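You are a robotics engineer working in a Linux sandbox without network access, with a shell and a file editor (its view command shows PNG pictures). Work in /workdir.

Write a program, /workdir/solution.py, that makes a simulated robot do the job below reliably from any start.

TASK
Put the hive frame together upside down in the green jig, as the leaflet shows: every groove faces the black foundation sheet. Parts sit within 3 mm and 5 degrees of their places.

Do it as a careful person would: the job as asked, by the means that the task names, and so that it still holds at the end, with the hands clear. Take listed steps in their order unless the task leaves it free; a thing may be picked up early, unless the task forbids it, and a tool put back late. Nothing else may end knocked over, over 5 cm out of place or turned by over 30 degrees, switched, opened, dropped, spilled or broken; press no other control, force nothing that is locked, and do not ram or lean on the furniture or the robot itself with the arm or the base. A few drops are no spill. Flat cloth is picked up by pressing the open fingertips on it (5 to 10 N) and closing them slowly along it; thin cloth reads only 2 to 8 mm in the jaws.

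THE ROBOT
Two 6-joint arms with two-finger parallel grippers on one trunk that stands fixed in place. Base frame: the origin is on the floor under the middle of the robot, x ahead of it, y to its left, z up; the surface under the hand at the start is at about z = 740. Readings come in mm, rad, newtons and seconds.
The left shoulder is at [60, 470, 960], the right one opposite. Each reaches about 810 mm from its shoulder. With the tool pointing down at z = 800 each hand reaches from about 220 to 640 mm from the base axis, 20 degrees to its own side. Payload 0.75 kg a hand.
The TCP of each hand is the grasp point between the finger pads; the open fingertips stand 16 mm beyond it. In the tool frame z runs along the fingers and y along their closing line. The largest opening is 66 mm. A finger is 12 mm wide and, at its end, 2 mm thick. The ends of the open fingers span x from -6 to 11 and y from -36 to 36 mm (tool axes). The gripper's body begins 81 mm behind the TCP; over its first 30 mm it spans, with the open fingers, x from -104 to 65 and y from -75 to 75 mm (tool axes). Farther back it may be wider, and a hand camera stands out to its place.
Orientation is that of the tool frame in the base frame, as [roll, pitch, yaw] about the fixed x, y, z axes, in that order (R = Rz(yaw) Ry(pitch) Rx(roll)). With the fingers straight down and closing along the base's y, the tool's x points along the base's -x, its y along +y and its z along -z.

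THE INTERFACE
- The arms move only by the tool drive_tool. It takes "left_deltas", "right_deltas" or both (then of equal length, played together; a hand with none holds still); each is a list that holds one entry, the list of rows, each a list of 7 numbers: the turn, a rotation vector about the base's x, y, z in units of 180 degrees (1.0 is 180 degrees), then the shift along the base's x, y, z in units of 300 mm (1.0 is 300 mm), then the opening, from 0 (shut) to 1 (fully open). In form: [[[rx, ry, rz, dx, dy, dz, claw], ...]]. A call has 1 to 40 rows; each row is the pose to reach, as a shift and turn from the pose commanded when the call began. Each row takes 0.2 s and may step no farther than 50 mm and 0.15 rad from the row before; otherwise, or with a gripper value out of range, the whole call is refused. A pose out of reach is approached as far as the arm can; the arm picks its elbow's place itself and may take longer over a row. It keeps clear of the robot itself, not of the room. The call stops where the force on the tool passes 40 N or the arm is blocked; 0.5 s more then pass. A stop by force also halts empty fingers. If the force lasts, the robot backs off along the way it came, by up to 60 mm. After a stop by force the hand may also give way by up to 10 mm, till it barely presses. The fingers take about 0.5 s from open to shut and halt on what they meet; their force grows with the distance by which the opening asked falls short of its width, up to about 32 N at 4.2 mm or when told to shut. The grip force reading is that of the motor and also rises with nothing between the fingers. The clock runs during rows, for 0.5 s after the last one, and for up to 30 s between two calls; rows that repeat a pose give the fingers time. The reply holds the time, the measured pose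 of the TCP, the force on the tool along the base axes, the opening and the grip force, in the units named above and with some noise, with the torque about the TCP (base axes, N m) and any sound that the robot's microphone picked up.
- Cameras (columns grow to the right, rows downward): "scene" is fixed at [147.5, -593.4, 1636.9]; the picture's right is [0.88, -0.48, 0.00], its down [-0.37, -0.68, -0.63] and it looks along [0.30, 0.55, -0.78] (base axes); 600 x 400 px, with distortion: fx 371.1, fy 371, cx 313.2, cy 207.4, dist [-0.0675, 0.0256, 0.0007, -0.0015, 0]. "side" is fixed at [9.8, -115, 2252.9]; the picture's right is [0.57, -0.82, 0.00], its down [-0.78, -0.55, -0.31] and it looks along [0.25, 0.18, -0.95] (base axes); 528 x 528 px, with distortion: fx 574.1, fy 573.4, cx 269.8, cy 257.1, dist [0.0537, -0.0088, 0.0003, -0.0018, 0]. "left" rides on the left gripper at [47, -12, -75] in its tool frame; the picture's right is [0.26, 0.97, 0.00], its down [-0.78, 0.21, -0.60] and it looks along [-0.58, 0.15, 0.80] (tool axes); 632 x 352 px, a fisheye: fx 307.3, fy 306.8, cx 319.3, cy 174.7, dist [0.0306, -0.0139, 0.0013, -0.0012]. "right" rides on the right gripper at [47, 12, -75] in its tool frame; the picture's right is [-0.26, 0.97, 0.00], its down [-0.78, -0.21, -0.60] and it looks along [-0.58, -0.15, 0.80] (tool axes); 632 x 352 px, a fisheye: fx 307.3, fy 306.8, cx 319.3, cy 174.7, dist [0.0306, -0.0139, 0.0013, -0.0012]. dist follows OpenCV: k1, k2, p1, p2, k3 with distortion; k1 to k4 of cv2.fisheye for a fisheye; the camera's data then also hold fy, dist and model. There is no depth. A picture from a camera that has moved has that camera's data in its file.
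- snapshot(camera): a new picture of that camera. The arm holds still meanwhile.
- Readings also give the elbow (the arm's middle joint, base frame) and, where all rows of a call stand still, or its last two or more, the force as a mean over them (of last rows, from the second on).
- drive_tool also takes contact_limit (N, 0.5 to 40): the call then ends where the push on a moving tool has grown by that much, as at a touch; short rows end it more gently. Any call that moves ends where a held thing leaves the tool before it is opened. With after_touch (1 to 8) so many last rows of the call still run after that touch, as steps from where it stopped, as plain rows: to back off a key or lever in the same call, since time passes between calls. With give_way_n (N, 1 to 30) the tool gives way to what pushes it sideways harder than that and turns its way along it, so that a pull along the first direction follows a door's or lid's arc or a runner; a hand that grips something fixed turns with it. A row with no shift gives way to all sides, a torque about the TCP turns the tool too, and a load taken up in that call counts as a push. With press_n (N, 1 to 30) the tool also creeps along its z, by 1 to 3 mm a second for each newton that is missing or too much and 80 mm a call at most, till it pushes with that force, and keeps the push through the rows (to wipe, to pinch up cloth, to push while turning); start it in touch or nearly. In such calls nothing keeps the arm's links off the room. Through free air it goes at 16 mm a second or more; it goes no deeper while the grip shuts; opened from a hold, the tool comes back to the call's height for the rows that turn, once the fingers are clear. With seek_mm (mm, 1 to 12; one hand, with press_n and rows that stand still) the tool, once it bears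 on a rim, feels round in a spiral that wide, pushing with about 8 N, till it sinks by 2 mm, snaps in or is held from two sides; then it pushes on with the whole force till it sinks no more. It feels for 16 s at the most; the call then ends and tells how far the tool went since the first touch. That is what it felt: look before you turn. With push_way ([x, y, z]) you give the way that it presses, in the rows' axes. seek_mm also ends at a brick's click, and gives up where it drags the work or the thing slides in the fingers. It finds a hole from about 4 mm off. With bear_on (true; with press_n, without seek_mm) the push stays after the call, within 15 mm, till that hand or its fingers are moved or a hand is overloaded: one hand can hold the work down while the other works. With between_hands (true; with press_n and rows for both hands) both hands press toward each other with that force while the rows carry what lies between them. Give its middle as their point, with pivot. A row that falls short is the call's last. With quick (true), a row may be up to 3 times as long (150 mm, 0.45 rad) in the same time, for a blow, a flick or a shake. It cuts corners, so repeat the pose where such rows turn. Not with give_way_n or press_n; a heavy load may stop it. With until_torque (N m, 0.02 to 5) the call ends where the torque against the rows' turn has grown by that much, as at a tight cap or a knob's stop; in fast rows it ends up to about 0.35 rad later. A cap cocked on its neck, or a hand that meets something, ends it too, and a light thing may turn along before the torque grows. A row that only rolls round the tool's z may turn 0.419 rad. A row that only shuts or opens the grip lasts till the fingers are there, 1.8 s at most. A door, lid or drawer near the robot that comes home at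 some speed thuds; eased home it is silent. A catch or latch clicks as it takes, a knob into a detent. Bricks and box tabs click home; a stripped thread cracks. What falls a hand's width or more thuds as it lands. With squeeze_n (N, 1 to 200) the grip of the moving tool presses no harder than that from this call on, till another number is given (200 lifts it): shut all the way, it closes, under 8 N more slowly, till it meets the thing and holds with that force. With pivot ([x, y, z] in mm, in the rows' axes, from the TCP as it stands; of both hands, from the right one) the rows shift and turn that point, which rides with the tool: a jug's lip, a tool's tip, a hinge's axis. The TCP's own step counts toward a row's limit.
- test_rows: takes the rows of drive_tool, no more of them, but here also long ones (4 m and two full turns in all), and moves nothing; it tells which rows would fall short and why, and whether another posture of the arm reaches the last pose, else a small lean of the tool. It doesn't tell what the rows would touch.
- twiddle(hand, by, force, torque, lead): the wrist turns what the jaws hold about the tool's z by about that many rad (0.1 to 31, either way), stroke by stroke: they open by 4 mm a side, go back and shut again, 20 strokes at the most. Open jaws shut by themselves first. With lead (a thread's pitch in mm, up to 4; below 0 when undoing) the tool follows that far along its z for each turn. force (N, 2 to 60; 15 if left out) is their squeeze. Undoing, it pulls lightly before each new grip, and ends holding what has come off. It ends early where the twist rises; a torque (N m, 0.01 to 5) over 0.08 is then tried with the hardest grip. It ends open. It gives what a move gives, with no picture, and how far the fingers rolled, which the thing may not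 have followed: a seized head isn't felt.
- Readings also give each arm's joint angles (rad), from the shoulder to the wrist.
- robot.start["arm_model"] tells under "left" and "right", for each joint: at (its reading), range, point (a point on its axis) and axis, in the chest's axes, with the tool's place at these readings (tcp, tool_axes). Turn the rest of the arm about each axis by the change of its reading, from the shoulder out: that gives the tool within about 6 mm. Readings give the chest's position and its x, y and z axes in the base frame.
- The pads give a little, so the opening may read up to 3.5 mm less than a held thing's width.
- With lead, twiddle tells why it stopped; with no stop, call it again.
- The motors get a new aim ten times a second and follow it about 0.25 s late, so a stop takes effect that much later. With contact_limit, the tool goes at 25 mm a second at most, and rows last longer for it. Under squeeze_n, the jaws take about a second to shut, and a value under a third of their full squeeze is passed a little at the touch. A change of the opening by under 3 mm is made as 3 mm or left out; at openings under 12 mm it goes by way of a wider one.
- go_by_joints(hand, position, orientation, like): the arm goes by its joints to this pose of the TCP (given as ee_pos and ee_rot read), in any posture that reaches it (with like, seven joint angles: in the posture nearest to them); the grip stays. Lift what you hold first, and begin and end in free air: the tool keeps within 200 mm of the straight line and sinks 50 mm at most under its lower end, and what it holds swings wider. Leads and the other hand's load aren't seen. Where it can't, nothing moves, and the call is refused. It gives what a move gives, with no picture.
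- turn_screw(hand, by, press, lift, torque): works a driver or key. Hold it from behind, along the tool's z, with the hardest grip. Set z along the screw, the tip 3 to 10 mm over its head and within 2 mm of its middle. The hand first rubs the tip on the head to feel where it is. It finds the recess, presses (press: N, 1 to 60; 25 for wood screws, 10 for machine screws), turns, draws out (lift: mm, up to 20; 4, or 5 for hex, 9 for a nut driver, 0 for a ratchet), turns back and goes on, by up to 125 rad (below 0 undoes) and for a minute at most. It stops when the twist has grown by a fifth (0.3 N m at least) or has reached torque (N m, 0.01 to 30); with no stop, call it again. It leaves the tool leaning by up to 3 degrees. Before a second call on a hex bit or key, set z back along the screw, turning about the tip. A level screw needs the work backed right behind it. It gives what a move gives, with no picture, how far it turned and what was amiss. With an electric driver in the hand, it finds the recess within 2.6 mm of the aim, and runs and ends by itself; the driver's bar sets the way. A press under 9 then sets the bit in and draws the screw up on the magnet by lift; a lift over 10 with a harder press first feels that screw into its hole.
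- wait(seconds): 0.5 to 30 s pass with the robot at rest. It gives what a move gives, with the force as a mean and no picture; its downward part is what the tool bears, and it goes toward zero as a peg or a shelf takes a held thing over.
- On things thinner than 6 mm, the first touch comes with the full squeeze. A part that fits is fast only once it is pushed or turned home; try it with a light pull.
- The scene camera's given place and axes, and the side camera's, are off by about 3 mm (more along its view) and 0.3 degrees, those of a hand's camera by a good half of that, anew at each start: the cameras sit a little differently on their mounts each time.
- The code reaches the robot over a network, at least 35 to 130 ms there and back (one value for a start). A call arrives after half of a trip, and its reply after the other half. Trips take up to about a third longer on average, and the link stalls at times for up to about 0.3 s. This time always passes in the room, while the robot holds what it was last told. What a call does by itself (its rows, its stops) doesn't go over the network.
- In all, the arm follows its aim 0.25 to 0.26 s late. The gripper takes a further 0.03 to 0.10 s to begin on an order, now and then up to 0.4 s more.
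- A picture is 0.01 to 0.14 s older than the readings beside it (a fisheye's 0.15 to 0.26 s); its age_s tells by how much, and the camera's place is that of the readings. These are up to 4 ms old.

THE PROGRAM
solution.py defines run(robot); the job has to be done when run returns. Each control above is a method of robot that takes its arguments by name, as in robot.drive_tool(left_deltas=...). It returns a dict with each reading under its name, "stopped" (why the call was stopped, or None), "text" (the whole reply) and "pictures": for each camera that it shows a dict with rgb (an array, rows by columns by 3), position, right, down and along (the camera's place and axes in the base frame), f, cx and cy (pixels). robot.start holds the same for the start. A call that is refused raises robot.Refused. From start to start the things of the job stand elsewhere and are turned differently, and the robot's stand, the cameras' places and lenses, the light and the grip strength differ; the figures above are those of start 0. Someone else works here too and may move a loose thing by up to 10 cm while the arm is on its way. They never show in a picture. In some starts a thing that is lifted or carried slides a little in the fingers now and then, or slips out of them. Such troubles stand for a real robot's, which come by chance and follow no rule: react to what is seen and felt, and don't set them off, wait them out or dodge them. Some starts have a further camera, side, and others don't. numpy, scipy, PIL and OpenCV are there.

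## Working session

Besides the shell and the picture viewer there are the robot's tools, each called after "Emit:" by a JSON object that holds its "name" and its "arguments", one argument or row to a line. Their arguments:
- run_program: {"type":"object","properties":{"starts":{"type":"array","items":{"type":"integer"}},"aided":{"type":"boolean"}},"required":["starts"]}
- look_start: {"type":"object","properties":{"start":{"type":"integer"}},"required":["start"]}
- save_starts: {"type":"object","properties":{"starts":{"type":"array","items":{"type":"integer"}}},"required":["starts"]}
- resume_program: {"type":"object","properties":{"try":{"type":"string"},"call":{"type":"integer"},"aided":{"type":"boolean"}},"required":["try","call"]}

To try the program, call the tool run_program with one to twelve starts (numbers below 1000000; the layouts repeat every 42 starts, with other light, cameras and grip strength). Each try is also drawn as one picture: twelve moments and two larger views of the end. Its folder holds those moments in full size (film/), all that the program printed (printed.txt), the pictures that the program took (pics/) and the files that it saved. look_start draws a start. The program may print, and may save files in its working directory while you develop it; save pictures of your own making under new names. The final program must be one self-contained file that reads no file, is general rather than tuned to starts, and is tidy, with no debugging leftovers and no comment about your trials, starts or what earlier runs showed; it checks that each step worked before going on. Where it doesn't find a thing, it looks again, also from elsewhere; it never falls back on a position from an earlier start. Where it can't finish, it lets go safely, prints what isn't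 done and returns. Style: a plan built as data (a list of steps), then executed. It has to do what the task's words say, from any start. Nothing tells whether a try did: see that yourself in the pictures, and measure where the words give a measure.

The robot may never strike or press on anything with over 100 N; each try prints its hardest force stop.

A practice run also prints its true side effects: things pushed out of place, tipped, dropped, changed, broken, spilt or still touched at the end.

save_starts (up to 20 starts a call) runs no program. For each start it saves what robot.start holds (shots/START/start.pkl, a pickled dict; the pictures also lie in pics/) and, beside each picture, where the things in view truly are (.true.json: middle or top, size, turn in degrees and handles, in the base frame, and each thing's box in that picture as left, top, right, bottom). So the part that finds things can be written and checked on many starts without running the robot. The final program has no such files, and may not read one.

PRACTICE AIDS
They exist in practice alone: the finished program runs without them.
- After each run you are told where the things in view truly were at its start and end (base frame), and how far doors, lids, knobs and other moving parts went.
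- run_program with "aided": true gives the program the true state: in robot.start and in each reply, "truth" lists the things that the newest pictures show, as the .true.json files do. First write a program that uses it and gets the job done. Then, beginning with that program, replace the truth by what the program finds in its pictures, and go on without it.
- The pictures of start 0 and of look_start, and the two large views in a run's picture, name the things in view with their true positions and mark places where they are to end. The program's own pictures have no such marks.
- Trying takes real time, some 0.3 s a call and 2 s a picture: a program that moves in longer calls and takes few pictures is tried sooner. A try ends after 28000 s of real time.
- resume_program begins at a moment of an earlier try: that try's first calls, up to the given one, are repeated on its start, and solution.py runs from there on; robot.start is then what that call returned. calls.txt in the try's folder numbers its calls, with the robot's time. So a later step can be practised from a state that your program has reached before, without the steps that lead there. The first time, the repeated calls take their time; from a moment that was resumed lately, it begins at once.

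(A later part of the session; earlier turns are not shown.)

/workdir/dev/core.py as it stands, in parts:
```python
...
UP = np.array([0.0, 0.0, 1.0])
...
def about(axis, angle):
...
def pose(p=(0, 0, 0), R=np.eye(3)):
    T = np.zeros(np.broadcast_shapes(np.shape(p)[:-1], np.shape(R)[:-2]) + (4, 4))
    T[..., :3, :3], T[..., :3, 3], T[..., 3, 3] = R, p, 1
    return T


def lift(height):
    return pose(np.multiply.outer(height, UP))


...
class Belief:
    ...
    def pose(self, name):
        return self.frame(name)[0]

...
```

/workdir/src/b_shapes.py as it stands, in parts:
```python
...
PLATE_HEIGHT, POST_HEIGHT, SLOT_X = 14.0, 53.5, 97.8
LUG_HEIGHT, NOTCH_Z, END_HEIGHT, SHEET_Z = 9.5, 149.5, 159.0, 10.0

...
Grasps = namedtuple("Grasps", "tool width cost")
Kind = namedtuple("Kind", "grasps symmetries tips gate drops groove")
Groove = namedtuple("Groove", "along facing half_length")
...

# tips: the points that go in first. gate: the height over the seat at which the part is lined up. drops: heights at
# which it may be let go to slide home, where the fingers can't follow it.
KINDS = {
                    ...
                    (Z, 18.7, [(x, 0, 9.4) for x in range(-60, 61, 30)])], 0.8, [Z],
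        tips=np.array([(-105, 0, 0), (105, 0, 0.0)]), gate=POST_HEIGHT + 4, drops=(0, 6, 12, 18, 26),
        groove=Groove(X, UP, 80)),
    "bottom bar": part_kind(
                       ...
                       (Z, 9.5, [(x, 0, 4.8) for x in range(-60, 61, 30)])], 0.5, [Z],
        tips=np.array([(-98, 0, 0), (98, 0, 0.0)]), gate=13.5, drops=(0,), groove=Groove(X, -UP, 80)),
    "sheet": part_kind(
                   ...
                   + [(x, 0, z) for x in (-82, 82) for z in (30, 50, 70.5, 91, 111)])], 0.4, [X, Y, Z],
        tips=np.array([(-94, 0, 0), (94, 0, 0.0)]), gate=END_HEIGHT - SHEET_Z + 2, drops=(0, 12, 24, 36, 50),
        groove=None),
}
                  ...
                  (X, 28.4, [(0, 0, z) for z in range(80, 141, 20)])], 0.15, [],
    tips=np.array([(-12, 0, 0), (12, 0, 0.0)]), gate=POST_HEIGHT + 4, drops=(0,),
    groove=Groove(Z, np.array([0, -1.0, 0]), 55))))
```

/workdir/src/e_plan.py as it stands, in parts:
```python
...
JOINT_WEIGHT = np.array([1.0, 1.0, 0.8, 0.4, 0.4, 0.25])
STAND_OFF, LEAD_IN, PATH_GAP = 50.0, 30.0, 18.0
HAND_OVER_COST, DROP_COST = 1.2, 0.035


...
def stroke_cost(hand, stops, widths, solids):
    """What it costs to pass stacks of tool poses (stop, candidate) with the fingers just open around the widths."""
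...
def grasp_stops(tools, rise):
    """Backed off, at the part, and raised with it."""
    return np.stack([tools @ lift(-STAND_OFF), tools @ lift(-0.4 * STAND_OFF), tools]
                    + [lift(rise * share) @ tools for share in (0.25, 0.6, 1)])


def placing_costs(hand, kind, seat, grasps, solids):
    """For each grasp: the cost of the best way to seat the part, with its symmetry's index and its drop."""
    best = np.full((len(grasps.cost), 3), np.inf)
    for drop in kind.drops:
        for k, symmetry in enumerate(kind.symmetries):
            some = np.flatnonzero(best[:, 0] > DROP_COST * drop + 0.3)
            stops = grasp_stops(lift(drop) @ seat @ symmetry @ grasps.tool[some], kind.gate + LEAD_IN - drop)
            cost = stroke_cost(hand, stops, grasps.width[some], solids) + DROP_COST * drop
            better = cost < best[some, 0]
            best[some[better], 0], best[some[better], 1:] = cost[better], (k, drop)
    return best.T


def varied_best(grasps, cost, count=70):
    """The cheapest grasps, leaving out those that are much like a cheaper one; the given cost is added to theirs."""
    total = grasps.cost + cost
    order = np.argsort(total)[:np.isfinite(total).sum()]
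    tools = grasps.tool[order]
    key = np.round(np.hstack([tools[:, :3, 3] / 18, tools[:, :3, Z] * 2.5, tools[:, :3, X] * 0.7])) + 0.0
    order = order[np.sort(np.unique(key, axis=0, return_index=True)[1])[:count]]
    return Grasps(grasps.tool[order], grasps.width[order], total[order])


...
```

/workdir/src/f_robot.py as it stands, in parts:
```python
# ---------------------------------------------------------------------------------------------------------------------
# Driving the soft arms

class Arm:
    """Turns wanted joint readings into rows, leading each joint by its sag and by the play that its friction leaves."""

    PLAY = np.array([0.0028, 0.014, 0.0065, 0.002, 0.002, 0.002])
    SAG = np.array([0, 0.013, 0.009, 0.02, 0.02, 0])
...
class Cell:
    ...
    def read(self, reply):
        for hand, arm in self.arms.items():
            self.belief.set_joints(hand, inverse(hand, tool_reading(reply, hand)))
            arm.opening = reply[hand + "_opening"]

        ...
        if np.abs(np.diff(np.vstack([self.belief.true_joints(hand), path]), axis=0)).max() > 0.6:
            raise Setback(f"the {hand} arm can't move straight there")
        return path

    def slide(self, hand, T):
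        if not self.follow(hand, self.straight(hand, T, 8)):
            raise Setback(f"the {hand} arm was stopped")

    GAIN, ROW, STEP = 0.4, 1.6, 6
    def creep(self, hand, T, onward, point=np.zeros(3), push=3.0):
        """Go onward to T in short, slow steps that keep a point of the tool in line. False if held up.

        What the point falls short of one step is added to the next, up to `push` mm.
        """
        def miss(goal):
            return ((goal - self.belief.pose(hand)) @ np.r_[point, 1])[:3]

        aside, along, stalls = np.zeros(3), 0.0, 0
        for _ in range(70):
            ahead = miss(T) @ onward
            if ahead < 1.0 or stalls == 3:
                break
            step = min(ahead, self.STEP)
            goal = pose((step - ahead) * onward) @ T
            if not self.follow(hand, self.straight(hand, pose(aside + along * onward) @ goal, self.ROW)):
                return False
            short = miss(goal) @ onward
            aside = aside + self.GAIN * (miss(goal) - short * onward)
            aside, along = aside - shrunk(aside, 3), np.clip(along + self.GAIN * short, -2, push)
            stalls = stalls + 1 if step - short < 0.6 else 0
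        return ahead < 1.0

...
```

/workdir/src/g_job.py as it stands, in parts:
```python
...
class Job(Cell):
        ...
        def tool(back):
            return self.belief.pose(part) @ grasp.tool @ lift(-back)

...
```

```bash
cd /workdir; ls dev runs view | head -120; cat dev/hooks.py; cat dev/fake.py; cat dev/brief.sh
```

```text
dev:
b1.pkl
b1.py
brief.sh
bundle.py
colstat.py
core.py
dry.py
exp1.py
exp10.py
exp11.py
exp3.py
exp4.py
exp5.py
exp6.py
exp7.py
exp8.py
exp9.py
expbase.py
f1.py
f10.py
f2.py
f3.py
f4.py
f5.py
f6.py
f7.py
f8.py
f9.py
fake.py
g1.py
hooks.py
j1.py
j2.py
j3.py
j4.py
j5.py
j6.py
jigdist.py
jigs.pkl
jrows.pkl
k1.py
kin.py
mask0.pkl
mk11.py
mkmask.py
models.py
mont.py
ov.py
plot.py
r1.py
refit.py
resid.py
servo.py
showlog.py
src_v1
summ.py
t.py
t2.py
vis.py

runs:
004_start3
005_start0
006_start0
007_start0
008_start0
009_start0
010_start0
011_start0
012_start0
013_start0
014_start0
015_start0
015_start5
015_start7
016_start0
017_start0
017_start7

view:
a.png
b.png
f0.txt
f5.txt


# ===== development hooks =====
import pickle as _pk, time as _tm, copy as _cp, traceback as _tb
SAVE, FAKE = True, None
_LOG, _MOV, _D = [], [], [0]
_NOW = {"t": 0.0, "calls": 0}
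np.set_printoptions(precision=2, suppress=True, linewidth=200)
def _say(*a): print(f"[{_NOW['t']:6.1f} c{_NOW['calls']}]" + "  " * _D[0], *a)
def _brief(v):
    if isinstance(v, Grasps): return f"G(p={v.tool[..., :3, 3].round(0)} z={v.tool[..., :3, 2].round(1)} x={v.tool[..., :3, 0].round(1)} w={v.width} c={v.cost:.2f})"
    if isinstance(v, np.ndarray) and v.shape == (4, 4): return f"T{v[:3, 3].round(1)}"
    if isinstance(v, tuple): return "(" + ", ".join(_brief(x) for x in v) + ")"
    if isinstance(v, (list, dict, Picture)) and len(str(v)) > 80: return type(v).__name__
    return str(v)
def _trace(cls, name):
    if not hasattr(cls, name): return
    f = getattr(cls, name)
    def g(self, *a, **k):
        _say(name, *[_brief(x) for x in a]); _D[0] += 1; t = _tm.process_time()
        try: r = f(self, *a, **k)
        finally: _D[0] -= 1
        if r is not None or name.startswith("choose"): _say(f"  {name} ->", _brief(r), f"({_tm.process_time() - t:.1f}s cpu)")
        return r
    setattr(cls, name, g)
for _n in TRACED if "TRACED" in globals() else "find_group inspect locate choose_grasp choose_hand_over close_in let_go hand_over watch line_up lower put park is_seated grip rediscover press set_down recover stir".split(): _trace(Job, _n)
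_snap = Cell.snap
def _snap2(self, camera):
    real = self.robot.snapshot
    p = _snap(self, camera)
    return p
_develop = Cell.develop
def _develop2(self, camera, data):
    p = _develop(self, camera, data); p.id = len(_LOG)
    _LOG.append(dict(cam=camera, data=dict(data), t=_NOW["t"], call=_NOW["calls"], balls=p.balls, grey=p.grey, fits=[], known=list(self.known), held=dict(self.held),
                     before={n: self.belief.relative((camera, "camera"), n) for n in self.known}, eye=self.belief.pose((camera, "camera")), joints=dict(self.belief.joints)))
    return p
Cell.develop = _develop2
_fit_shape = fit_shape
_FITS = []
def fit_shape(picture, shape, guess, covariance, others, rng):
    f = _fit_shape(picture, shape, guess, covariance, others, rng)
    _FITS.append(None if f is None else (f, surprise(f, guess, covariance)))
    return f
_measure = Cell.measure
def _measure2(self, camera, picture, name, *a, **k):
    _FITS.clear(); before = self.belief.relative((camera, "camera"), name)[0]
    r = _measure(self, camera, picture, name, *a, **k)
    after = self.belief.relative((camera, "camera"), name)[0]
    _LOG[picture.id]["fits"].append((name, r, list(_FITS)))
    _LOG[picture.id]["after"] = {n: self.belief.relative((camera, "camera"), n)[0] for n in self.known}
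    if any(_FITS):
        m = [SHAPES[name].middle]
        _say(f"  #{picture.id} {camera} {name}: {r}", " | ".join(f"n{f.seen:.0f} m{f.matched:.2f} f{f.filled:.2f} s{s:.0f}" for f, s in filter(None, _FITS)),
             "moved", (apply(after, m) - apply(before, m))[0].round(1), f"g{self.grooves.get(name, 0):.1f}" if name in self.grooves else "")
    return r
Cell.measure = _measure2
_creep = Cell.creep
def _creep2(self, hand, T, onward, points=np.zeros((1, 3)), *a, **k):
    c = _NOW["calls"]; _TR.clear(); _TR.append((T, points)); r = _creep(self, hand, T, onward, points, *a, **k)
    _say("creep", hand, r, _NOW["calls"] - c, "calls, off", (apply(self.belief.pose(hand), points) - apply(T, points)).round(1).tolist(), " ".join(_TR[1:])); _TR.clear()
    return r
Cell.creep = _creep2
_TR = []
_nudge = Cell.nudge
def _nudge2(self, hand, *a, **k):
    r = _nudge(self, hand, *a, **k)
    if _TR: _TR.append("(%.1f %.1f %.0f)" % tuple((apply(self.belief.pose(hand), _TR[0][1]) - apply(*_TR[0])).mean(0)))
    else: _say("nudge", hand)
    return r
Cell.nudge = _nudge2
class _Spy:
    def __init__(self, robot): self._r = robot; self.start = robot.start; self.Refused = robot.Refused
    def __getattr__(self, name):
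        f = getattr(self._r, name)
        def g(**k):
            o = f(**k); _NOW["calls"] += 1; _NOW["t"] = o.get("t", _NOW["t"])
            if name != "snapshot":
                _MOV.append(dict(name=name, args=k, call=_NOW["calls"], read={a: b for a, b in o.items() if a != "pictures"}))
                x = [l for l in o["text"].split("\n") if l and not any(l.startswith(p) for p in ("t:", "left_", "right_", "chest", "right joints", "left joints"))]
                if x or o["stopped"]: _say("** ", name, list(k), x, o["stopped"])
            elif o.get("truth"): _MOV.append(dict(name=name, call=_NOW["calls"], truth=o["truth"]))
            return o
        return g
_init = Cell.__init__
def _init2(self, robot):
    global JOB
    JOB = self; _init(self, robot)
Cell.__init__ = _init2
_run = run
def run(robot):
    _LOG.clear(); _MOV.clear(); _NOW.update(t=0.0, calls=0)
    try: _run(_Spy(robot))
    except Exception: print(_tb.format_exc())
    finally:
        b = JOB.belief
        for n in JOB.known: print("END", n, apply(b.pose(n), [SHAPES[n].middle])[0].round(1), apply(b.relative("jig", n)[0], [SHAPES[n].middle])[0].round(1) if "jig" in JOB.known else "")
        for h in HANDS: print("END", h, np.degrees(b.x[b.slot[h, "offset"]]).round(2), np.degrees(b.x[b.slot[h, "sag"]]).round(2))
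        if SAVE:
            for e in _LOG: e["fits"] = [(n, r, [None if f is None else (tuple(f[0]), f[1]) for f in fs]) for n, r, fs in e["fits"]]
            _pk.dump(_LOG, open("log.pkl", "wb")); _pk.dump(_MOV, open("mov.pkl", "wb"))
"""Offline stand-in robot (kinematics + simple rendering), for bug hunting only."""
import sys, pickle, json, time, os
sys.path.insert(0,'/workdir/dev')
import numpy as np, cv2
import core as C
from core import *
class Refused(Exception): pass
def layout(n):
    th={}
    for cam in ('scene','side','left','right'):
        f=f'/workdir/shots/{n}/pics/000_{cam}.true.json'
        if os.path.exists(f):
            for t in json.load(open(f))['things']: th[t['name']]=t
    jx,jy,_=pickle.load(open('/workdir/dev/jigs.pkl','rb'))[n]
    P={}
    def grp(g,x,y,yaw):
        for name,l in GROUPS[g].items(): P[name]=pose((x,y,740),about(Z,np.radians(yaw)))@l
    grp('jig',540 if jx<565 else 590,jy,90)
    def via(g,t,dy): grp(g,*(np.array(t['centre'][:2])+(about(Z,np.radians(t['yaw']))@[0,-dy,0])[:2]),t['yaw'])
    if 'frame bottom bar' in th: via('rest',th['frame bottom bar'],30)
    else: grp('rest',520,-330,-90)
    via('rack',th['foundation sheet'],35)
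    rng=np.random.default_rng(n)
    t=th.get('hive frame leaflet') or dict(centre=[P['jig'][0,3]+rng.uniform(165,250),jy+rng.uniform(-100,100)],yaw=rng.uniform(-95,-83));c=np.array(t['centre'][:2])+(about(Z,np.radians(t['yaw']))@[0,-96,0])[:2];grp('leaflet',*c,t['yaw'])
    return P
COL=np.array([(50,130,50),(135,80,45),(215,195,150),(38,36,38)],float)
class Fake:
    Refused=Refused
    def __init__(s,n,seed=0,render=True):
        s.rng=np.random.default_rng(seed+n);s.P=layout(n);s.t=0;s.npic=0;s.ncall=0
        st=pickle.load(open(f'/workdir/shots/{n}/start.pkl','rb'));s.data=st['pictures']
        s.q={h:inverse(h,tool_reading(st,h)) for h in HANDS};s.cmd={h:forward(h,s.q[h]) for h in HANDS}
        s.off={h:s.rng.normal(size=6)*[.015,.012,.015,.025,.025,.025] for h in HANDS}
        s.open={h:66. for h in HANDS};s.hold={};s.rays={}
        s.mount={h:inv(tool_reading(st,h))@camera_pose(s.data[h]) for h in HANDS}
        s.camerr={c:twist(s.rng.normal(size=6)*([.003]*3+[1.2]*3 if c in HANDS else [.004]*3+[3]*3)) for c in s.data}
        s.start=s.reply();s.start['pictures']={c:s.pic(c) for c in s.data};s.worst={}
    def tool(s,h): return forward(h,s.q[h]+s.off[h])
    def reply(s,text='',stopped=None):
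        o=dict(t=s.t,text=text,stopped=stopped,pictures={})
        for h in HANDS:
            T=forward(h,s.q[h]);o[h+'_ee_pos']=np.round(T[:3,3],1).tolist();o[h+'_ee_rot']=np.round(Rotation.from_matrix(T[:3,:3]).as_euler('xyz'),3).tolist()
            o[h+'_opening']=s.open[h];o[h+'_wrist_force']=[0,0,0];o[h+'_finger_force']=0;o[h+'_moment']=[0,0,0]
        return o
    def pic(s,c):
        d=dict(s.data[c]);L=Lens(d)
        if c in HANDS:
            R=forward(c,s.q[c])@s.mount[c];T=s.tool(c)@s.mount[c]@s.camerr[c]
            d.update(position=np.round(R[:3,3],1).tolist(),right=np.round(R[:3,0],3).tolist(),down=np.round(R[:3,1],3).tolist(),along=np.round(R[:3,2],3).tolist())
        else: T=camera_pose(d)@s.camerr[c]
        if c not in s.rays: s.rays[c]=L.rays(L.pixels(1).reshape(-1,2).astype(float))
        rays=s.rays[c];dep,col,nor,idx=cast([(SHAPES[n],inv(T)@p) for n,p in s.P.items()],rays)
        im=np.tile([105.,100,100],(len(rays),1));hit=col>=0
        sh=0.75+0.25*(nor@T[:3,:3].T@unit(np.array([-.5,.3,.8])));im[hit]=(COL[col]*sh[:,None])[hit]
        for k,(n,p) in enumerate(s.P.items()):
            if n in KINDS and KINDS[n].groove:
                m=idx==k;loc=apply(inv(p)@T,rays[m]*dep[m,None]);g=KINDS[n].groove;ac=np.cross(np.eye(3)[g.along],g.facing)
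                im[np.flatnonzero(m)[(np.abs(loc@ac)<2.9)&((loc-SHAPES[n].middle)@g.facing>-1)]]*=.75
        balls=moved(inv(T),np.vstack([moved(s.tool(h),finger_balls(s.open[h])) if h==c else arm_balls(h,s.q[h]+s.off[h],gripper_balls(s.open[h])) for h in HANDS]))
        rf=rays.astype(np.float32)
        for b in balls:
            if b[2]<-b[3]: continue
            al=rf@b[:3].astype(np.float32);m=(al>0)&(al*al>b[:3]@b[:3]-b[3]**2)&(al-b[3]<dep);im[m]=30
        im=cv2.GaussianBlur(im.reshape(*L.size[::-1],3),(0,0),.7)+s.rng.normal(size=(*L.size[::-1],3))*2
        d['rgb']=np.clip(im,0,255).astype(np.uint8);return d
    def snapshot(s,camera):
        s.npic+=1;s.t+=.2;return dict(pictures={camera:s.pic(camera)},text='',stopped=None)
    def step(s,h,T):
        c=inverse(h,T);c=c+Arm.SAG*gravity_lever(h,c)*1.1+s.rng.normal(size=6)*[.0004,.0004,.0004,.001,.001,.001]
        s.q[h]=np.clip(s.q[h],c-Arm.PLAY*1.1,c+Arm.PLAY*1.1)
        if h in s.hold and len(s.hold)==1: n,L=s.hold[h];s.P[n]=s.tool(h)@L
        heldn=[v[0] for v in s.hold.values()]
        b=arm_balls(h,s.q[h]+s.off[h],gripper_balls(s.open[h]))
        for n,sol in [('furn',FURNITURE)]+[(n,(p,SHAPES[n].boxes)) for n,p in s.P.items()]:
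            if n in heldn and s.open[h]<45 and h in s.hold or n==getattr(s,'justlet',None): continue
            g=gaps(b,[sol]).min()
            if g<0 and g<s.worst.get((h,n),0)-1: s.worst[h,n]=g;print(f'   !! {h} arm in {n} {g:.1f}')
        o=OTHER[h];g=ball_gaps(b,arm_balls(o,s.q[o]+s.off[o],gripper_balls(s.open[o]))).min()
        if g<2: print(f'   !! arms touch {g:.1f}')
        if h in s.hold:
            n=s.hold[h][0];pts=apply(s.P[n],SHAPES[n].points[::3])
            for m,p in s.P.items():
                if m==n: continue
                loc=apply(inv(p),pts);loc=loc[box_distance(loc,np.array([SHAPES[m].low,SHAPES[m].high]))<0]
                if len(loc):
                    g=min((loc@pl[:,:3].T+pl[:,3]).max(1).min() for pl in SHAPES[m].planes)
                    if g<-.8 and g<s.worst.get((n,m),0)-.5: s.worst[n,m]=g;print(f'   !! {n} in {m} {g:.1f}')
    def jaws(s,h,w):
        if w<s.open[h] and h not in s.hold and w<1:
            s.open[h]=0
            for n in KINDS:
                L=inv(s.tool(h))@s.P[n];p=apply(L,SHAPES[n].grid(3));m=(np.abs(p[:,0]-2)<7)&(p[:,2]<16)&(p[:,2]>-20)&(np.abs(p[:,1])<33)
                if m.any():
                    k=np.abs(L[1,:3]).argmax();nr=L[:3,k]*np.sign(L[1,k]);c=p[m].mean(0)
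                    print(f'   grip {h} {n}: off {c[1]:.1f} mm, tilt {np.degrees(np.arccos(nr[1])):.1f}')
                    L=pose(c*[1,0,1])@twist(np.r_[np.cross(nr,[0,1,0]),0,0,0])@pose(-c)@L
                    s.hold[h]=(n,L);s.open[h]=(28.4 if n in END_BARS and k==0 else (SHAPES[n].high-SHAPES[n].low)[k])-.6;break
        elif h in s.hold:
            if w>s.open[h]:
                n,_=s.hold.pop(h);s.open[h]=w
                if not s.hold:
                    L=inv(s.P['jig'])@s.P[n];mid=apply(L,[SHAPES[n].middle])[0]
                    z={'top bar':0,'sheet':SHEET_Z,'bottom bar':NOTCH_Z}.get(n,0)+SHAPES[n].middle[2]
                    print(f'   let go {n} at',mid.round(1),'drop',round(mid[2]-z,1),'tilt',np.degrees(np.arccos(min(1,abs(L[2,2])))).round(1))
                    s.P[n]=lift(z-mid[2])@s.P[n]
        else: s.open[h]=w
    def drive_tool(s,left_deltas=None,right_deltas=None,**kw):
        s.ncall+=1
        for h,d in (('left',left_deltas),('right',right_deltas)):
            if d is None: continue
            rows=np.array(d[0]);assert 1<=len(rows)<=40;T0=s.cmd[h];prev=T0
            Ts=[pose(T0[:3,3]+r[3:6]*300,Rotation.from_rotvec(r[:3]*np.pi).as_matrix()@T0[:3,:3]) for r in rows]
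            for T,r in zip(Ts,rows):
                x=untwist(inv(prev)@T);prev=T
                if norm(x[:3])>.15 or norm(x[3:])>50 or not 0<=r[6]<=1: raise Refused(f'step {x}')
            for T,r in zip(Ts,rows):
                s.jaws(h,r[6]*66);s.step(h,T);s.cmd[h]=T;s.t+=.2
        s.t+=.6;return s.reply()
    def go_by_joints(s,hand,position,orientation,like=None):
        s.cmd[hand]=pose(position,Rotation.from_euler('xyz',orientation).as_matrix());s.step(hand,s.cmd[hand]);s.t+=1;return s.reply()
    def wait(s,seconds): s.t+=seconds;return s.reply()
if __name__=='__main__':
    exec(open('/workdir/dev/hooks.py').read(),C.__dict__)
    for n in map(int,sys.argv[1:]):
        print('=== start',n);r=Fake(n);t=time.time();C.FAKE=r;C.SAVE=False
        C.run(r);print(f'start {n}: sim {r.t:.0f}s pics {r.npic} calls {r.ncall} cpu {time.time()-t:.0f}s')
#!/bin/bash
# brief.sh run_start [width]
grep -v "#" /workdir/runs/$1/printed.txt | grep -vE "^END|(watch|inspect|grip|lower|is_seated|find_group) ->.*True|-> None|choose_hand_over [lr]|choose_grasp [tebs]|find_group|  grip " | sed -E 's/ +/ /g' | cut -c1-${2:-200}
```

View /workdir/start0/pics/000_scene.png

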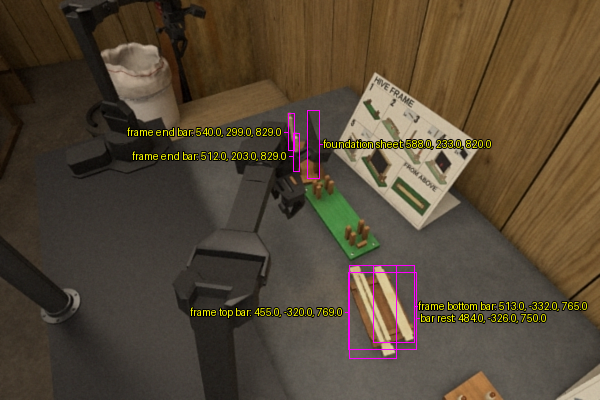

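```bash
cd /workdir; dev/brief.sh 015_start0 170 | head -150; cat dev/r1.py; ls runs/015_start0
```

```text
[ 39.8 c23] locate top bar
[ 39.8 c23] inspect right top bar
[ 47.4 c25] is_seated top bar
[ 47.4 c25] is_seated -> False (0.0s cpu)
[ 47.4 c25] choose_grasp -> (right, G(p=[20. -0. 18.] z=[-0.6 0. -0.8] x=[-0.8 0. 0.6] w=27.0 c=0.20)) (1.1s cpu)
[ 47.4 c25] close_in right top bar G(p=[20. -0. 18.] z=[-0.6 0. -0.8] x=[-0.8 0. 0.6] w=27.0 c=0.20)
[ 66.4 c36] creep right True 8 calls, off [[-0.6, 0.3, 0.4]] (-6.4 -26.0 33) (-5.8 -23.0 27) (-5.3 -17.3 22) (-3.0 -16.6 19) (-2.2 -11.7 15) (-1.4 -7.3 9) (-0.9 -3.3 4) (
[ 69.9 c39] put right top bar 1
[ 75.0 c41] watch left top bar 0.45 4
[ 96.0 c49] line_up right top bar
[ 103.9 c55] creep right True 6 calls, off [[-0.0, -1.2, -0.5], [0.2, -1.2, -1.7]] (-1.1 -0.3 15) (-1.2 -0.6 11) (0.7 -0.5 9) (0.3 -0.7 7) (0.0 -1.0 2) (0.1 -1.2 -1)
[ 110.0 c62] creep right True 5 calls, off [[-1.2, 0.6, -3.2], [-2.6, 0.6, -3.2]] (1.6 -0.3 7) (1.7 0.1 6) (-0.9 -0.4 1) (-0.8 -0.2 1) (-1.9 0.6 -3)
[ 121.0 c70] creep right True 5 calls, off [[0.2, 0.2, -0.3], [-0.3, 0.2, -0.7]] (-2.2 -1.7 12) (-0.5 -0.9 10) (-0.2 -0.6 8) (-0.1 -0.2 5) (-0.1 0.2 -1)
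[ 125.2 c75] creep right True 3 calls, off [[-0.7, -0.9, 0.1], [-1.5, -0.9, 0.3]] (1.4 0.7 9) (1.6 0.7 7) (-1.1 -0.9 0)
[ 136.6 c83] creep right True 5 calls, off [[-0.7, -0.3, -2.2], [-0.6, -0.3, -2.4]] (-1.1 -1.3 10) (-0.2 -0.6 10) (0.0 -0.5 8) (1.8 0.6 4) (-0.6 -0.3 -2)
[ 139.8 c87] creep right True 2 calls, off [[-1.8, -0.6, -2.5], [-2.1, -0.6, -3.3]] (-0.5 -0.1 4) (-1.9 -0.6 -3)
[ 139.8 c89] lower right top bar 12.0
[ 151.8 c96] creep right True 7 calls, off [[0.9, 0.9, -0.7], [0.2, 0.9, 0.1]] (-1.4 -0.8 36) (-1.3 -0.6 29) (0.5 1.8 27) (0.2 1.8 20) (0.5 2.3 13) (-0.2 1.4 8) (0.6 0.9 
[ 151.8 c97] watch left top bar 1.0 2
[ 155.3 c99] let_go right 26.900000000000002
[ 159.8 c102] watch left top bar 0.5 3
[ 167.6 c107] is_seated top bar
[ 167.6 c107] locate end bar A
[ 167.6 c107] inspect left end bar A
[ 172.4 c109] is_seated end bar A
[ 172.4 c109] is_seated -> False (0.0s cpu)
[ 172.4 c109] choose_grasp -> (left, G(p=[-2. -0. 75.] z=[ 0.9 0. -0.5] x=[-0.5 0. -0.9] w=9.6 c=0.00)) (0.4s cpu)
[ 172.4 c109] close_in left end bar A G(p=[-2. -0. 75.] z=[ 0.9 0. -0.5] x=[-0.5 0. -0.9] w=9.6 c=0.00)
[ 201.2 c123] creep left True 11 calls, off [[-0.9, -0.0, -1.3]] (10.5 38.5 25) (10.9 35.9 26) (11.7 34.3 24) (10.4 34.2 20) (9.4 29.0 17) (7.4 22.4 12) (4.3 19.6 9) (4.6
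[ 205.1 c126] put left end bar A 0
[ 217.7 c129] watch right end bar A 0.45 4
[ 242.7 c138] line_up left end bar A
[ 248.7 c142] creep left True 4 calls, off [[0.5, -0.1, -0.2], [0.5, -0.1, -0.1]] (-0.2 -0.9 17) (0.5 -0.2 14) (0.4 0.4 6) (0.5 -0.1 -0)
[ 251.9 c146] creep left True 2 calls, off [[-0.0, 1.2, -0.6], [-0.0, 1.2, -0.7]] (0.8 0.4 2) (-0.0 1.2 -1)
[ 263.9 c155] creep left True 6 calls, off [[-0.8, -0.5, -1.0], [-0.8, -0.6, -1.0]] (-0.7 0.0 15) (-0.4 -0.1 12) (0.5 -0.7 7) (-0.4 -0.9 4) (-0.0 -1.1 3) (-0.8 -0.6 -1)
[ 267.8 c160] creep left True 3 calls, off [[0.7, 1.0, -0.3], [0.7, 1.0, -0.2]] (0.6 0.5 4) (0.9 0.7 2) (0.7 1.0 -0)
[ 267.8 c162] lower left end bar A 0.0
[ 281.3 c170] creep left False 8 calls, off [[5.8, -0.2, 10.0], [5.8, -0.2, 10.3]] (0.6 1.9 50) (-1.5 1.1 40) (-0.9 0.5 34) (0.7 0.2 28) (1.2 0.4 21) (3.0 0.5 17) (4.2 0.
[ 281.3 c170] stir left
[ 289.6 c173] creep left True 2 calls, off [[0.7, 0.3, 0.4], [0.7, 0.3, 0.4]] (0.5 0.4 3) (0.7 0.3 0)
[ 289.6 c174] watch right end bar A 1.0 2
[ 295.6 c177] let_go left 10.0
[ 300.4 c180] watch right end bar A 0.5 3
[ 311.6 c186] is_seated end bar A
[ 311.6 c186] locate end bar B
[ 311.6 c186] inspect left end bar B
[ 318.6 c189] is_seated end bar B
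[ 318.6 c189] is_seated -> False (0.0s cpu)
[ 318.6 c189] choose_grasp -> (left, G(p=[ -0. -1. 142.] z=[ 0. 0.5 -0.9] x=[ 0. -0.9 -0.5] w=28.4 c=0.15)) (0.8s cpu)
[ 318.6 c189] close_in left end bar B G(p=[ -0. -1. 142.] z=[ 0. 0.5 -0.9] x=[ 0. -0.9 -0.5] w=28.4 c=0.15)
[ 338.7 c200] creep left True 8 calls, off [[-0.4, -0.7, 0.3]] (-21.8 6.0 41) (-19.8 4.6 35) (-16.1 4.3 28) (-13.1 3.2 22) (-10.0 2.0 18) (-6.5 1.6 10) (-2.7 1.3 5) (-0.4
[ 342.6 c203] choose_hand_over -> (G(p=[-0. 2. 80.] z=[ 0. -1. -0.2] x=[ 0. 0.2 -1. ] w=28.4 c=0.00), T[274.2 -7.3 890.6]) (0.3s cpu)
[ 342.6 c203] hand_over left end bar B G(p=[-0. 2. 80.] z=[ 0. -1. -0.2] x=[ 0. 0.2 -1. ] w=28.4 c=0.00) T[274.2 -7.3 890.6]
[ 349.5 c205] inspect right end bar B
[ 357.4 c207] close_in right end bar B G(p=[-0. 2. 80.] z=[ 0. -1. -0.2] x=[ 0. 0.2 -1. ] w=28.4 c=0.00)
[ 383.2 c223] creep right True 13 calls, off [[-0.8, -0.1, 0.5]] (23.6 -36.7 15) (22.4 -33.1 14) (21.8 -29.1 15) (20.4 -27.6 14) (19.3 -25.4 14) (17.1 -23.9 13) (15.5 -21
[ 384.8 c224] let_go left 28.0
[ 388.7 c226] put right end bar B 0
[ 392.7 c228] watch left end bar B 0.45 4
[ 419.8 c237] line_up right end bar B
[ 429.2 c244] creep right True 7 calls, off [[-1.1, -0.1, -0.4], [-1.1, -0.3, -0.4]] (1.7 1.0 17) (1.2 1.0 16) (0.4 1.1 13) (-1.2 1.1 10) (-1.9 1.1 7) (-1.0 0.0 3) (-1.1 
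[ 435.3 c251] creep right True 5 calls, off [[0.5, -0.5, 0.2], [0.5, -0.5, 0.2]] (0.8 0.5 7) (1.5 -0.1 5) (1.8 0.0 4) (1.9 -0.1 2) (0.5 -0.5 0)
[ 435.3 c253] lower right end bar B 0.0
[ 449.6 c261] creep right True 8 calls, off [[-1.3, -0.7, 0.1], [-1.3, -0.7, 0.1]] (-0.1 -1.1 52) (-1.8 -1.2 42) (-3.2 -1.1 33) (-0.7 -0.3 26) (-1.7 -0.6 19) (-2.6 -0.9 1
[ 449.6 c262] watch left end bar B 1.0 2
[ 457.6 c266] let_go right 27.200000000000003
[ 461.8 c269] watch left end bar B 0.5 3
[ 477.0 c275] is_seated end bar B
[ 477.0 c275] locate sheet
[ 477.0 c275] inspect left sheet
[ 483.2 c277] is_seated sheet
[ 483.2 c277] is_seated -> False (0.0s cpu)
[ 483.2 c277] choose_grasp -> (left, G(p=[ -1. -0. 130.] z=[ 0.6 0. -0.8] x=[0.8 0. 0.6] w=3.0 c=0.86)) (2.9s cpu)
[ 483.2 c277] close_in left sheet G(p=[ -1. -0. 130.] z=[ 0.6 0. -0.8] x=[0.8 0. 0.6] w=3.0 c=0.86)
sheet: the sheet is not where it was
[ 493.3 c279] locate sheet
[ 493.3 c279] inspect left sheet
[ 499.5 c283] is_seated sheet
[ 499.5 c283] is_seated -> False (0.0s cpu)
[ 499.5 c283] choose_grasp -> (left, G(p=[ -1. -0. 130.] z=[ 0.6 0. -0.8] x=[0.8 0. 0.6] w=3.0 c=0.86)) (3.2s cpu)
[ 499.5 c283] close_in left sheet G(p=[ -1. -0. 130.] z=[ 0.6 0. -0.8] x=[0.8 0. 0.6] w=3.0 c=0.86)
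[ 527.5 c298] creep left True 12 calls, off [[1.2, -0.3, -1.0]] (7.3 28.0 38) (7.9 27.5 38) (6.9 26.7 33) (5.2 22.9 26) (5.4 19.8 26) (5.5 15.7 22) (4.1 14.8 17) (1.3 10.
[ 531.5 c301] choose_hand_over -> (G(p=[52. -0. 9.] z=[-0.9 0. 0.5] x=[-0.5 0. -0.9] w=3.0 c=1.79), T[286.4 44.1 886.6]) (1.6s cpu)
[ 531.5 c301] hand_over left sheet G(p=[52. -0. 9.] z=[-0.9 0. 0.5] x=[-0.5 0. -0.9] w=3.0 c=1.79) T[286.4 44.1 886.6]
[ 538.9 c303] inspect right sheet
[ 549.3 c306] inspect -> False (0.9s cpu)
sheet: the sheet was not seen in the left hand
[ 549.3 c306] choose_hand_over -> (G(p=[52. -0. 9.] z=[-0.9 0. 0.5] x=[-0.5 0. -0.9] w=3.0 c=1.79), T[526.5 -91.5 971. ]) (1.4s cpu)
[ 549.3 c306] hand_over left sheet G(p=[52. -0. 9.] z=[-0.9 0. 0.5] x=[-0.5 0. -0.9] w=3.0 c=1.79) T[526.5 -91.5 971. ]
[ 549.3 c306] park right
[ 562.5 c309] inspect right sheet
[ 567.0 c311] close_in right sheet G(p=[52. -0. 9.] z=[-0.9 0. 0.5] x=[-0.5 0. -0.9] w=3.0 c=1.79)
[ 594.4 c325] creep right True 11 calls, off [[0.3, 1.3, -0.3]] (-3.6 -49.9 -4) (-2.7 -48.0 -5) (-2.9 -43.6 -6) (-2.0 -36.6 -5) (-1.5 -31.2 -5) (-1.3 -28.9 -5) (-0.9 -24.
[ 595.9 c326] let_go left 2.8000000000000003
[ 599.8 c328] put right sheet 2
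[ 606.2 c330] watch left sheet 0.45 4
[ 638.2 c339] line_up right sheet
[ 650.0 c348] creep right True 9 calls, off [[-1.1, 0.3, 0.0], [-1.8, 0.3, 0.0]] (-0.2 -3.2 17) (-1.7 -0.2 19) (1.0 -1.1 19) (0.7 -0.2 16) (0.8 -1.0 12) (1.4 -1.0 11) (-1
[ 654.6 c353] creep right True 3 calls, off [[-0.0, -0.1, -1.2], [-1.2, -0.1, -1.4]] (-1.0 -0.1 5) (-0.4 0.5 4) (-0.6 -0.1 -1)
[ 654.6 c355] lower right sheet 24.0
[ 685.9 c372] creep right True 17 calls, off [[-1.7, -1.3, 0.9], [-3.1, -1.3, 0.4]] (-0.5 -1.0 115) (-1.0 -0.2 107) (-1.6 -1.0 98) (-0.6 -0.4 92) (-0.9 -0.7 83) (0.4 -0.9
[ 685.9 c373] watch left sheet 1.0 2
[ 695.5 c377] let_go right 2.8000000000000003
[ 699.5 c380] watch left sheet 0.5 3
[ 712.9 c386] is_seated sheet
[ 712.9 c386] is_seated -> False (0.0s cpu)
[ 712.9 c386] locate sheet
[ 712.9 c386] inspect right sheet
[ 720.4 c391] is_seated sheet
[ 720.4 c391] is_seated sheet
[ 720.4 c391] locate bottom bar
[ 720.4 c391] inspect right bottom bar
[ 724.8 c393] is_seated bottom bar
[ 724.8 c393] is_seated -> False (0.0s cpu)
[ 724.8 c393] choose_grasp -> (right, G(p=[35. -0. 11.] z=[-0.6 0. -0.8] x=[-0.8 0. 0.6] w=25.2 c=0.28)) (0.8s cpu)
[ 724.8 c393] close_in right bottom bar G(p=[35. -0. 11.] z=[-0.6 0. -0.8] x=[-0.8 0. 0.6] w=25.2 c=0.28)
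[ 748.7 c408] creep right True 12 calls, off [[-0.6, 0.3, -0.7]] (-5.4 -28.3 36) (-4.8 -26.4 33) (-3.9 -25.1 33) (-4.7 -23.7 28) (-4.8 -19.6 22) (-4.9 -17.1 21) (-2.6 -12
[ 752.2 c411] put right bottom bar 1
[ 752.2 c411] park left
[ 762.2 c414] watch left bottom bar 0.45 4
[ 784.2 c422] line_up right bottom bar
[ 790.6 c426] creep right True 4 calls, off [[0.4, -0.6, -0.3], [0.7, -0.6, 0.0]] (-1.3 -2.2 4) (-0.2 -1.8 4) (0.4 -0.3 4) (0.5 -0.6 -0)
[ 796.7 c433] creep right True 5 calls, off [[-1.1, 0.1, -2.7], [-1.2, 0.1, -2.5]] (-0.1 -1.0 5) (0.3 -0.5 5) (0.4 0.0 1) (0.2 0.5 1) (-1.2 0.1 -3)
[ 796.7 c435] lower right bottom bar 0.0
[ 802.3 c438] creep right False 3 calls, off [[0.2, 0.2, 0.3], [-0.4, 0.2, 1.1]] (-1.3 -0.5 7) (-0.4 -0.1 5) (-0.1 0.2 1)
[ 802.3 c438] stir right
[ 807.8 c439] creep right True 0 calls, off [[-1.4, 1.2, -0.3], [-1.4, 1.2, 1.0]] 
[ 807.8 c440] watch left bottom bar 1.0 2
[ 819.7 c444] let_go right 24.400000000000002
[ 824.4 c447] watch left bottom bar 0.5 3
[ 840.3 c453] is_seated bottom bar
[ 840.3 c453] park left
[ 844.5 c454] park right
The frame is together.
import sys;sys.path.insert(0,'/workdir/dev')
from core import *
import core
np.set_printoptions(precision=2,suppress=True,linewidth=220)
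def seats(jig):
    S={'top bar':jig}
    for n,s in END_SIDES.items(): S[n]=jig@pose((s*SLOT_X,0,0),about(Z,-s*np.pi/2))
    S['sheet']=jig@lift(SHEET_Z);S['bottom bar']=jig@lift(NOTCH_Z);return S
for x,y in ((540,-22),(540,28),(590,-20),(590,5),(590,28),(590,-70)):
    jig=pose((x,y,754),about(Z,np.pi/2));S=seats(jig);solids=[FURNITURE,(jig,SHAPES['jig'].boxes),(pose((x+130,y,740),about(Z,-np.pi/2))@GROUPS['leaflet']['leaflet'],SHAPES['leaflet'].boxes)]
    print('jig',x,y)
    for n,seat in S.items():
        k=KINDS[n];g=k.grasps
        for roll in ((0,.09) if n in('top bar','bottom bar') else (0,)):
          for h in HANDS:
            st=seat@pose(R=about(X,-roll));kk=k._replace(drops=(0,6,12,18,26,34)) if n=='top bar' else k
            c,sy,d=placing_costs(h,kk,st,g,solids);t=c+g.cost;i=t.argmin()
            if np.isfinite(t[i]):
                T=lift(d[i])@st@k.symmetries[int(sy[i])]@g.tool[i];q=inverse(h,np.array([T,lift(k.gate-d[i])@T,lift(k.gate+LEAD_IN-d[i])@T]))
                print(f'  {n:10s} roll {roll:.2f} {h:5s} cost {t[i]:.2f} n(<+.7) {(t<t[i]+.7).sum():3d} n {np.isfinite(t).sum():4d} drop {d[i]:2.0f} q3',q[:,2],'q5',q[:,4],'at',(T[:3,3]-[x,y,754]).round(),'z',T[:3,2])
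        solids.append((seat,SHAPES[n].boxes))
calls.txt
film
film.png
log.pkl
mov.pkl
pics
printed.txt
solution.py
```

```bash
cd /workdir; cp -r src dev/src_v2; python3 - <<'EOF'
import re
def sub(path, old, new, count=1):
    s=open(path).read()
    assert s.count(old)>=1, (path, old)
    assert count!=1 or s.count(old)==1, (path, old, s.count(old))
    open(path,'w').write(s.replace(old,new))
B='src/b_shapes.py'
sub(B,'9.5, 149.5, 159.0, 10.0','9.5, 149.5, 159.0, 12.5')
sub(B,'"grasps symmetries tips gate drops groove"','"grasps symmetries tips gate caught drops rolls groove"')
sub(B,'''# tips: the points that go in first. gate: the height over the seat at which the part is lined up. drops: heights at
# which it may be let go to slide home, where the fingers can't follow it.''','''# tips: the points that go in first. gate: the height over the seat at which they enter. caught: the height from which
# the part slides home by itself. drops, rolls: how high and how aslant it may be let go where the hand can't do better.''')
sub(B,'''gate=POST_HEIGHT + 4, drops=(0, 6, 12, 18, 26),
        groove=Groove(X, UP, 80)),''','''gate=POST_HEIGHT, caught=40,
        drops=(0, 6, 12, 18, 26, 34), rolls=(0, -0.09, 0.09), groove=Groove(X, UP, 80)),''')
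sub(B,'''gate=13.5, drops=(0,), groove=Groove(X, -UP, 80)),''','''gate=END_HEIGHT - NOTCH_Z, caught=4.5,
        drops=(0,), rolls=(0, -0.09, 0.09), groove=Groove(X, -UP, 80)),''')
sub(B,'''gate=END_HEIGHT - SHEET_Z + 2, drops=(0, 12, 24, 36, 50),
        groove=None),''','''gate=END_HEIGHT - SHEET_Z, caught=70,
        drops=(0, 12, 24, 36, 50), rolls=(0,), groove=None),''')
sub(B,'''gate=POST_HEIGHT + 4, drops=(0,),
    groove=Groove(Z''','''gate=POST_HEIGHT, caught=4.5,
    drops=(0,), rolls=(0,), groove=Groove(Z''')
E='src/e_plan.py'
sub(E,'STAND_OFF, LEAD_IN, PATH_GAP = 50.0, 30.0, 18.0\nHAND_OVER_COST, DROP_COST = 1.2, 0.035\n',
 'STAND_OFF, LEAD_IN, PATH_GAP = 50.0, 34.0, 18.0\nHAND_OVER_COST, DROP_COST, ROLL_COST = 1.2, 0.035, 4.0\nWay = namedtuple("Way", "cost symmetry roll drop")\n')
s=open(E).read()
a=s.index('def placing_costs');b=s.index('def varied_best')
s=s[:a]+'''def placing_ways(hand, kind, seat, grasps, solids):
    """For each grasp, the cheapest way to seat the part."""
    best = np.full((len(grasps.cost), 4), np.inf)
    for drop, roll, (k, symmetry) in itertools.product(kind.drops, kind.rolls, enumerate(kind.symmetries)):
        least = DROP_COST * drop + ROLL_COST * abs(roll)
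        some = np.flatnonzero(best[:, 0] > least + 0.3)
        tools = lift(drop) @ seat @ pose(R=about(X, roll)) @ symmetry @ grasps.tool[some]
        cost = least + stroke_cost(hand, grasp_stops(tools, kind.gate + LEAD_IN - drop), grasps.width[some], solids)
        better = cost < best[some, 0]
        best[some[better], 0], best[some[better], 1:] = cost[better], (k, roll, drop)
    return Way(*best.T)


'''+s[b:]
open(E,'w').write(s)
F='src/f_robot.py'
sub(F,'    GAIN, ROW, STEP = 0.4, 1.6, 6\n','')
sub(F,'min(ahead, self.STEP)','min(ahead, CREEP_STEP)')
sub(F,'self.ROW','CREEP_ROW')
sub(F,'self.GAIN','CREEP_GAIN',2)
sub(F,'# Driving the soft arms\n\n','# Driving the soft arms\n\nCREEP_STEP, CREEP_ROW, CREEP_GAIN = 6.0, 1.6, 0.4\n\n\n')
EOF
grep -n "placing" src/g_job.py
```

```text
181:    def placing(self, hand, part, grasps):
182:        return placing_costs(hand, KINDS[part], self.seat(part), grasps, self.solids(part))
189:        placing = {hand: self.placing(hand, part, grasps)[0] for hand in HANDS}
192:            for onward in (placing[hand], 20):
196:            givers, takers = varied_best(grasps, picking[hand]), varied_best(grasps, placing[OTHER[hand]])
215:        takers = varied_best(grasps, self.placing(OTHER[hand], part, grasps)[0], 200)
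218:            finals = varied_best(grasps, self.placing(hand, part, grasps)[0], 4)
342:        (cost,), _, (drop,) = placing_costs(hand, kind._replace(symmetries=[np.eye(4)]), self.seat(part),
371:            (cost,), (symmetry,), _ = self.placing(hand, part, self.own_grasp(hand))
```

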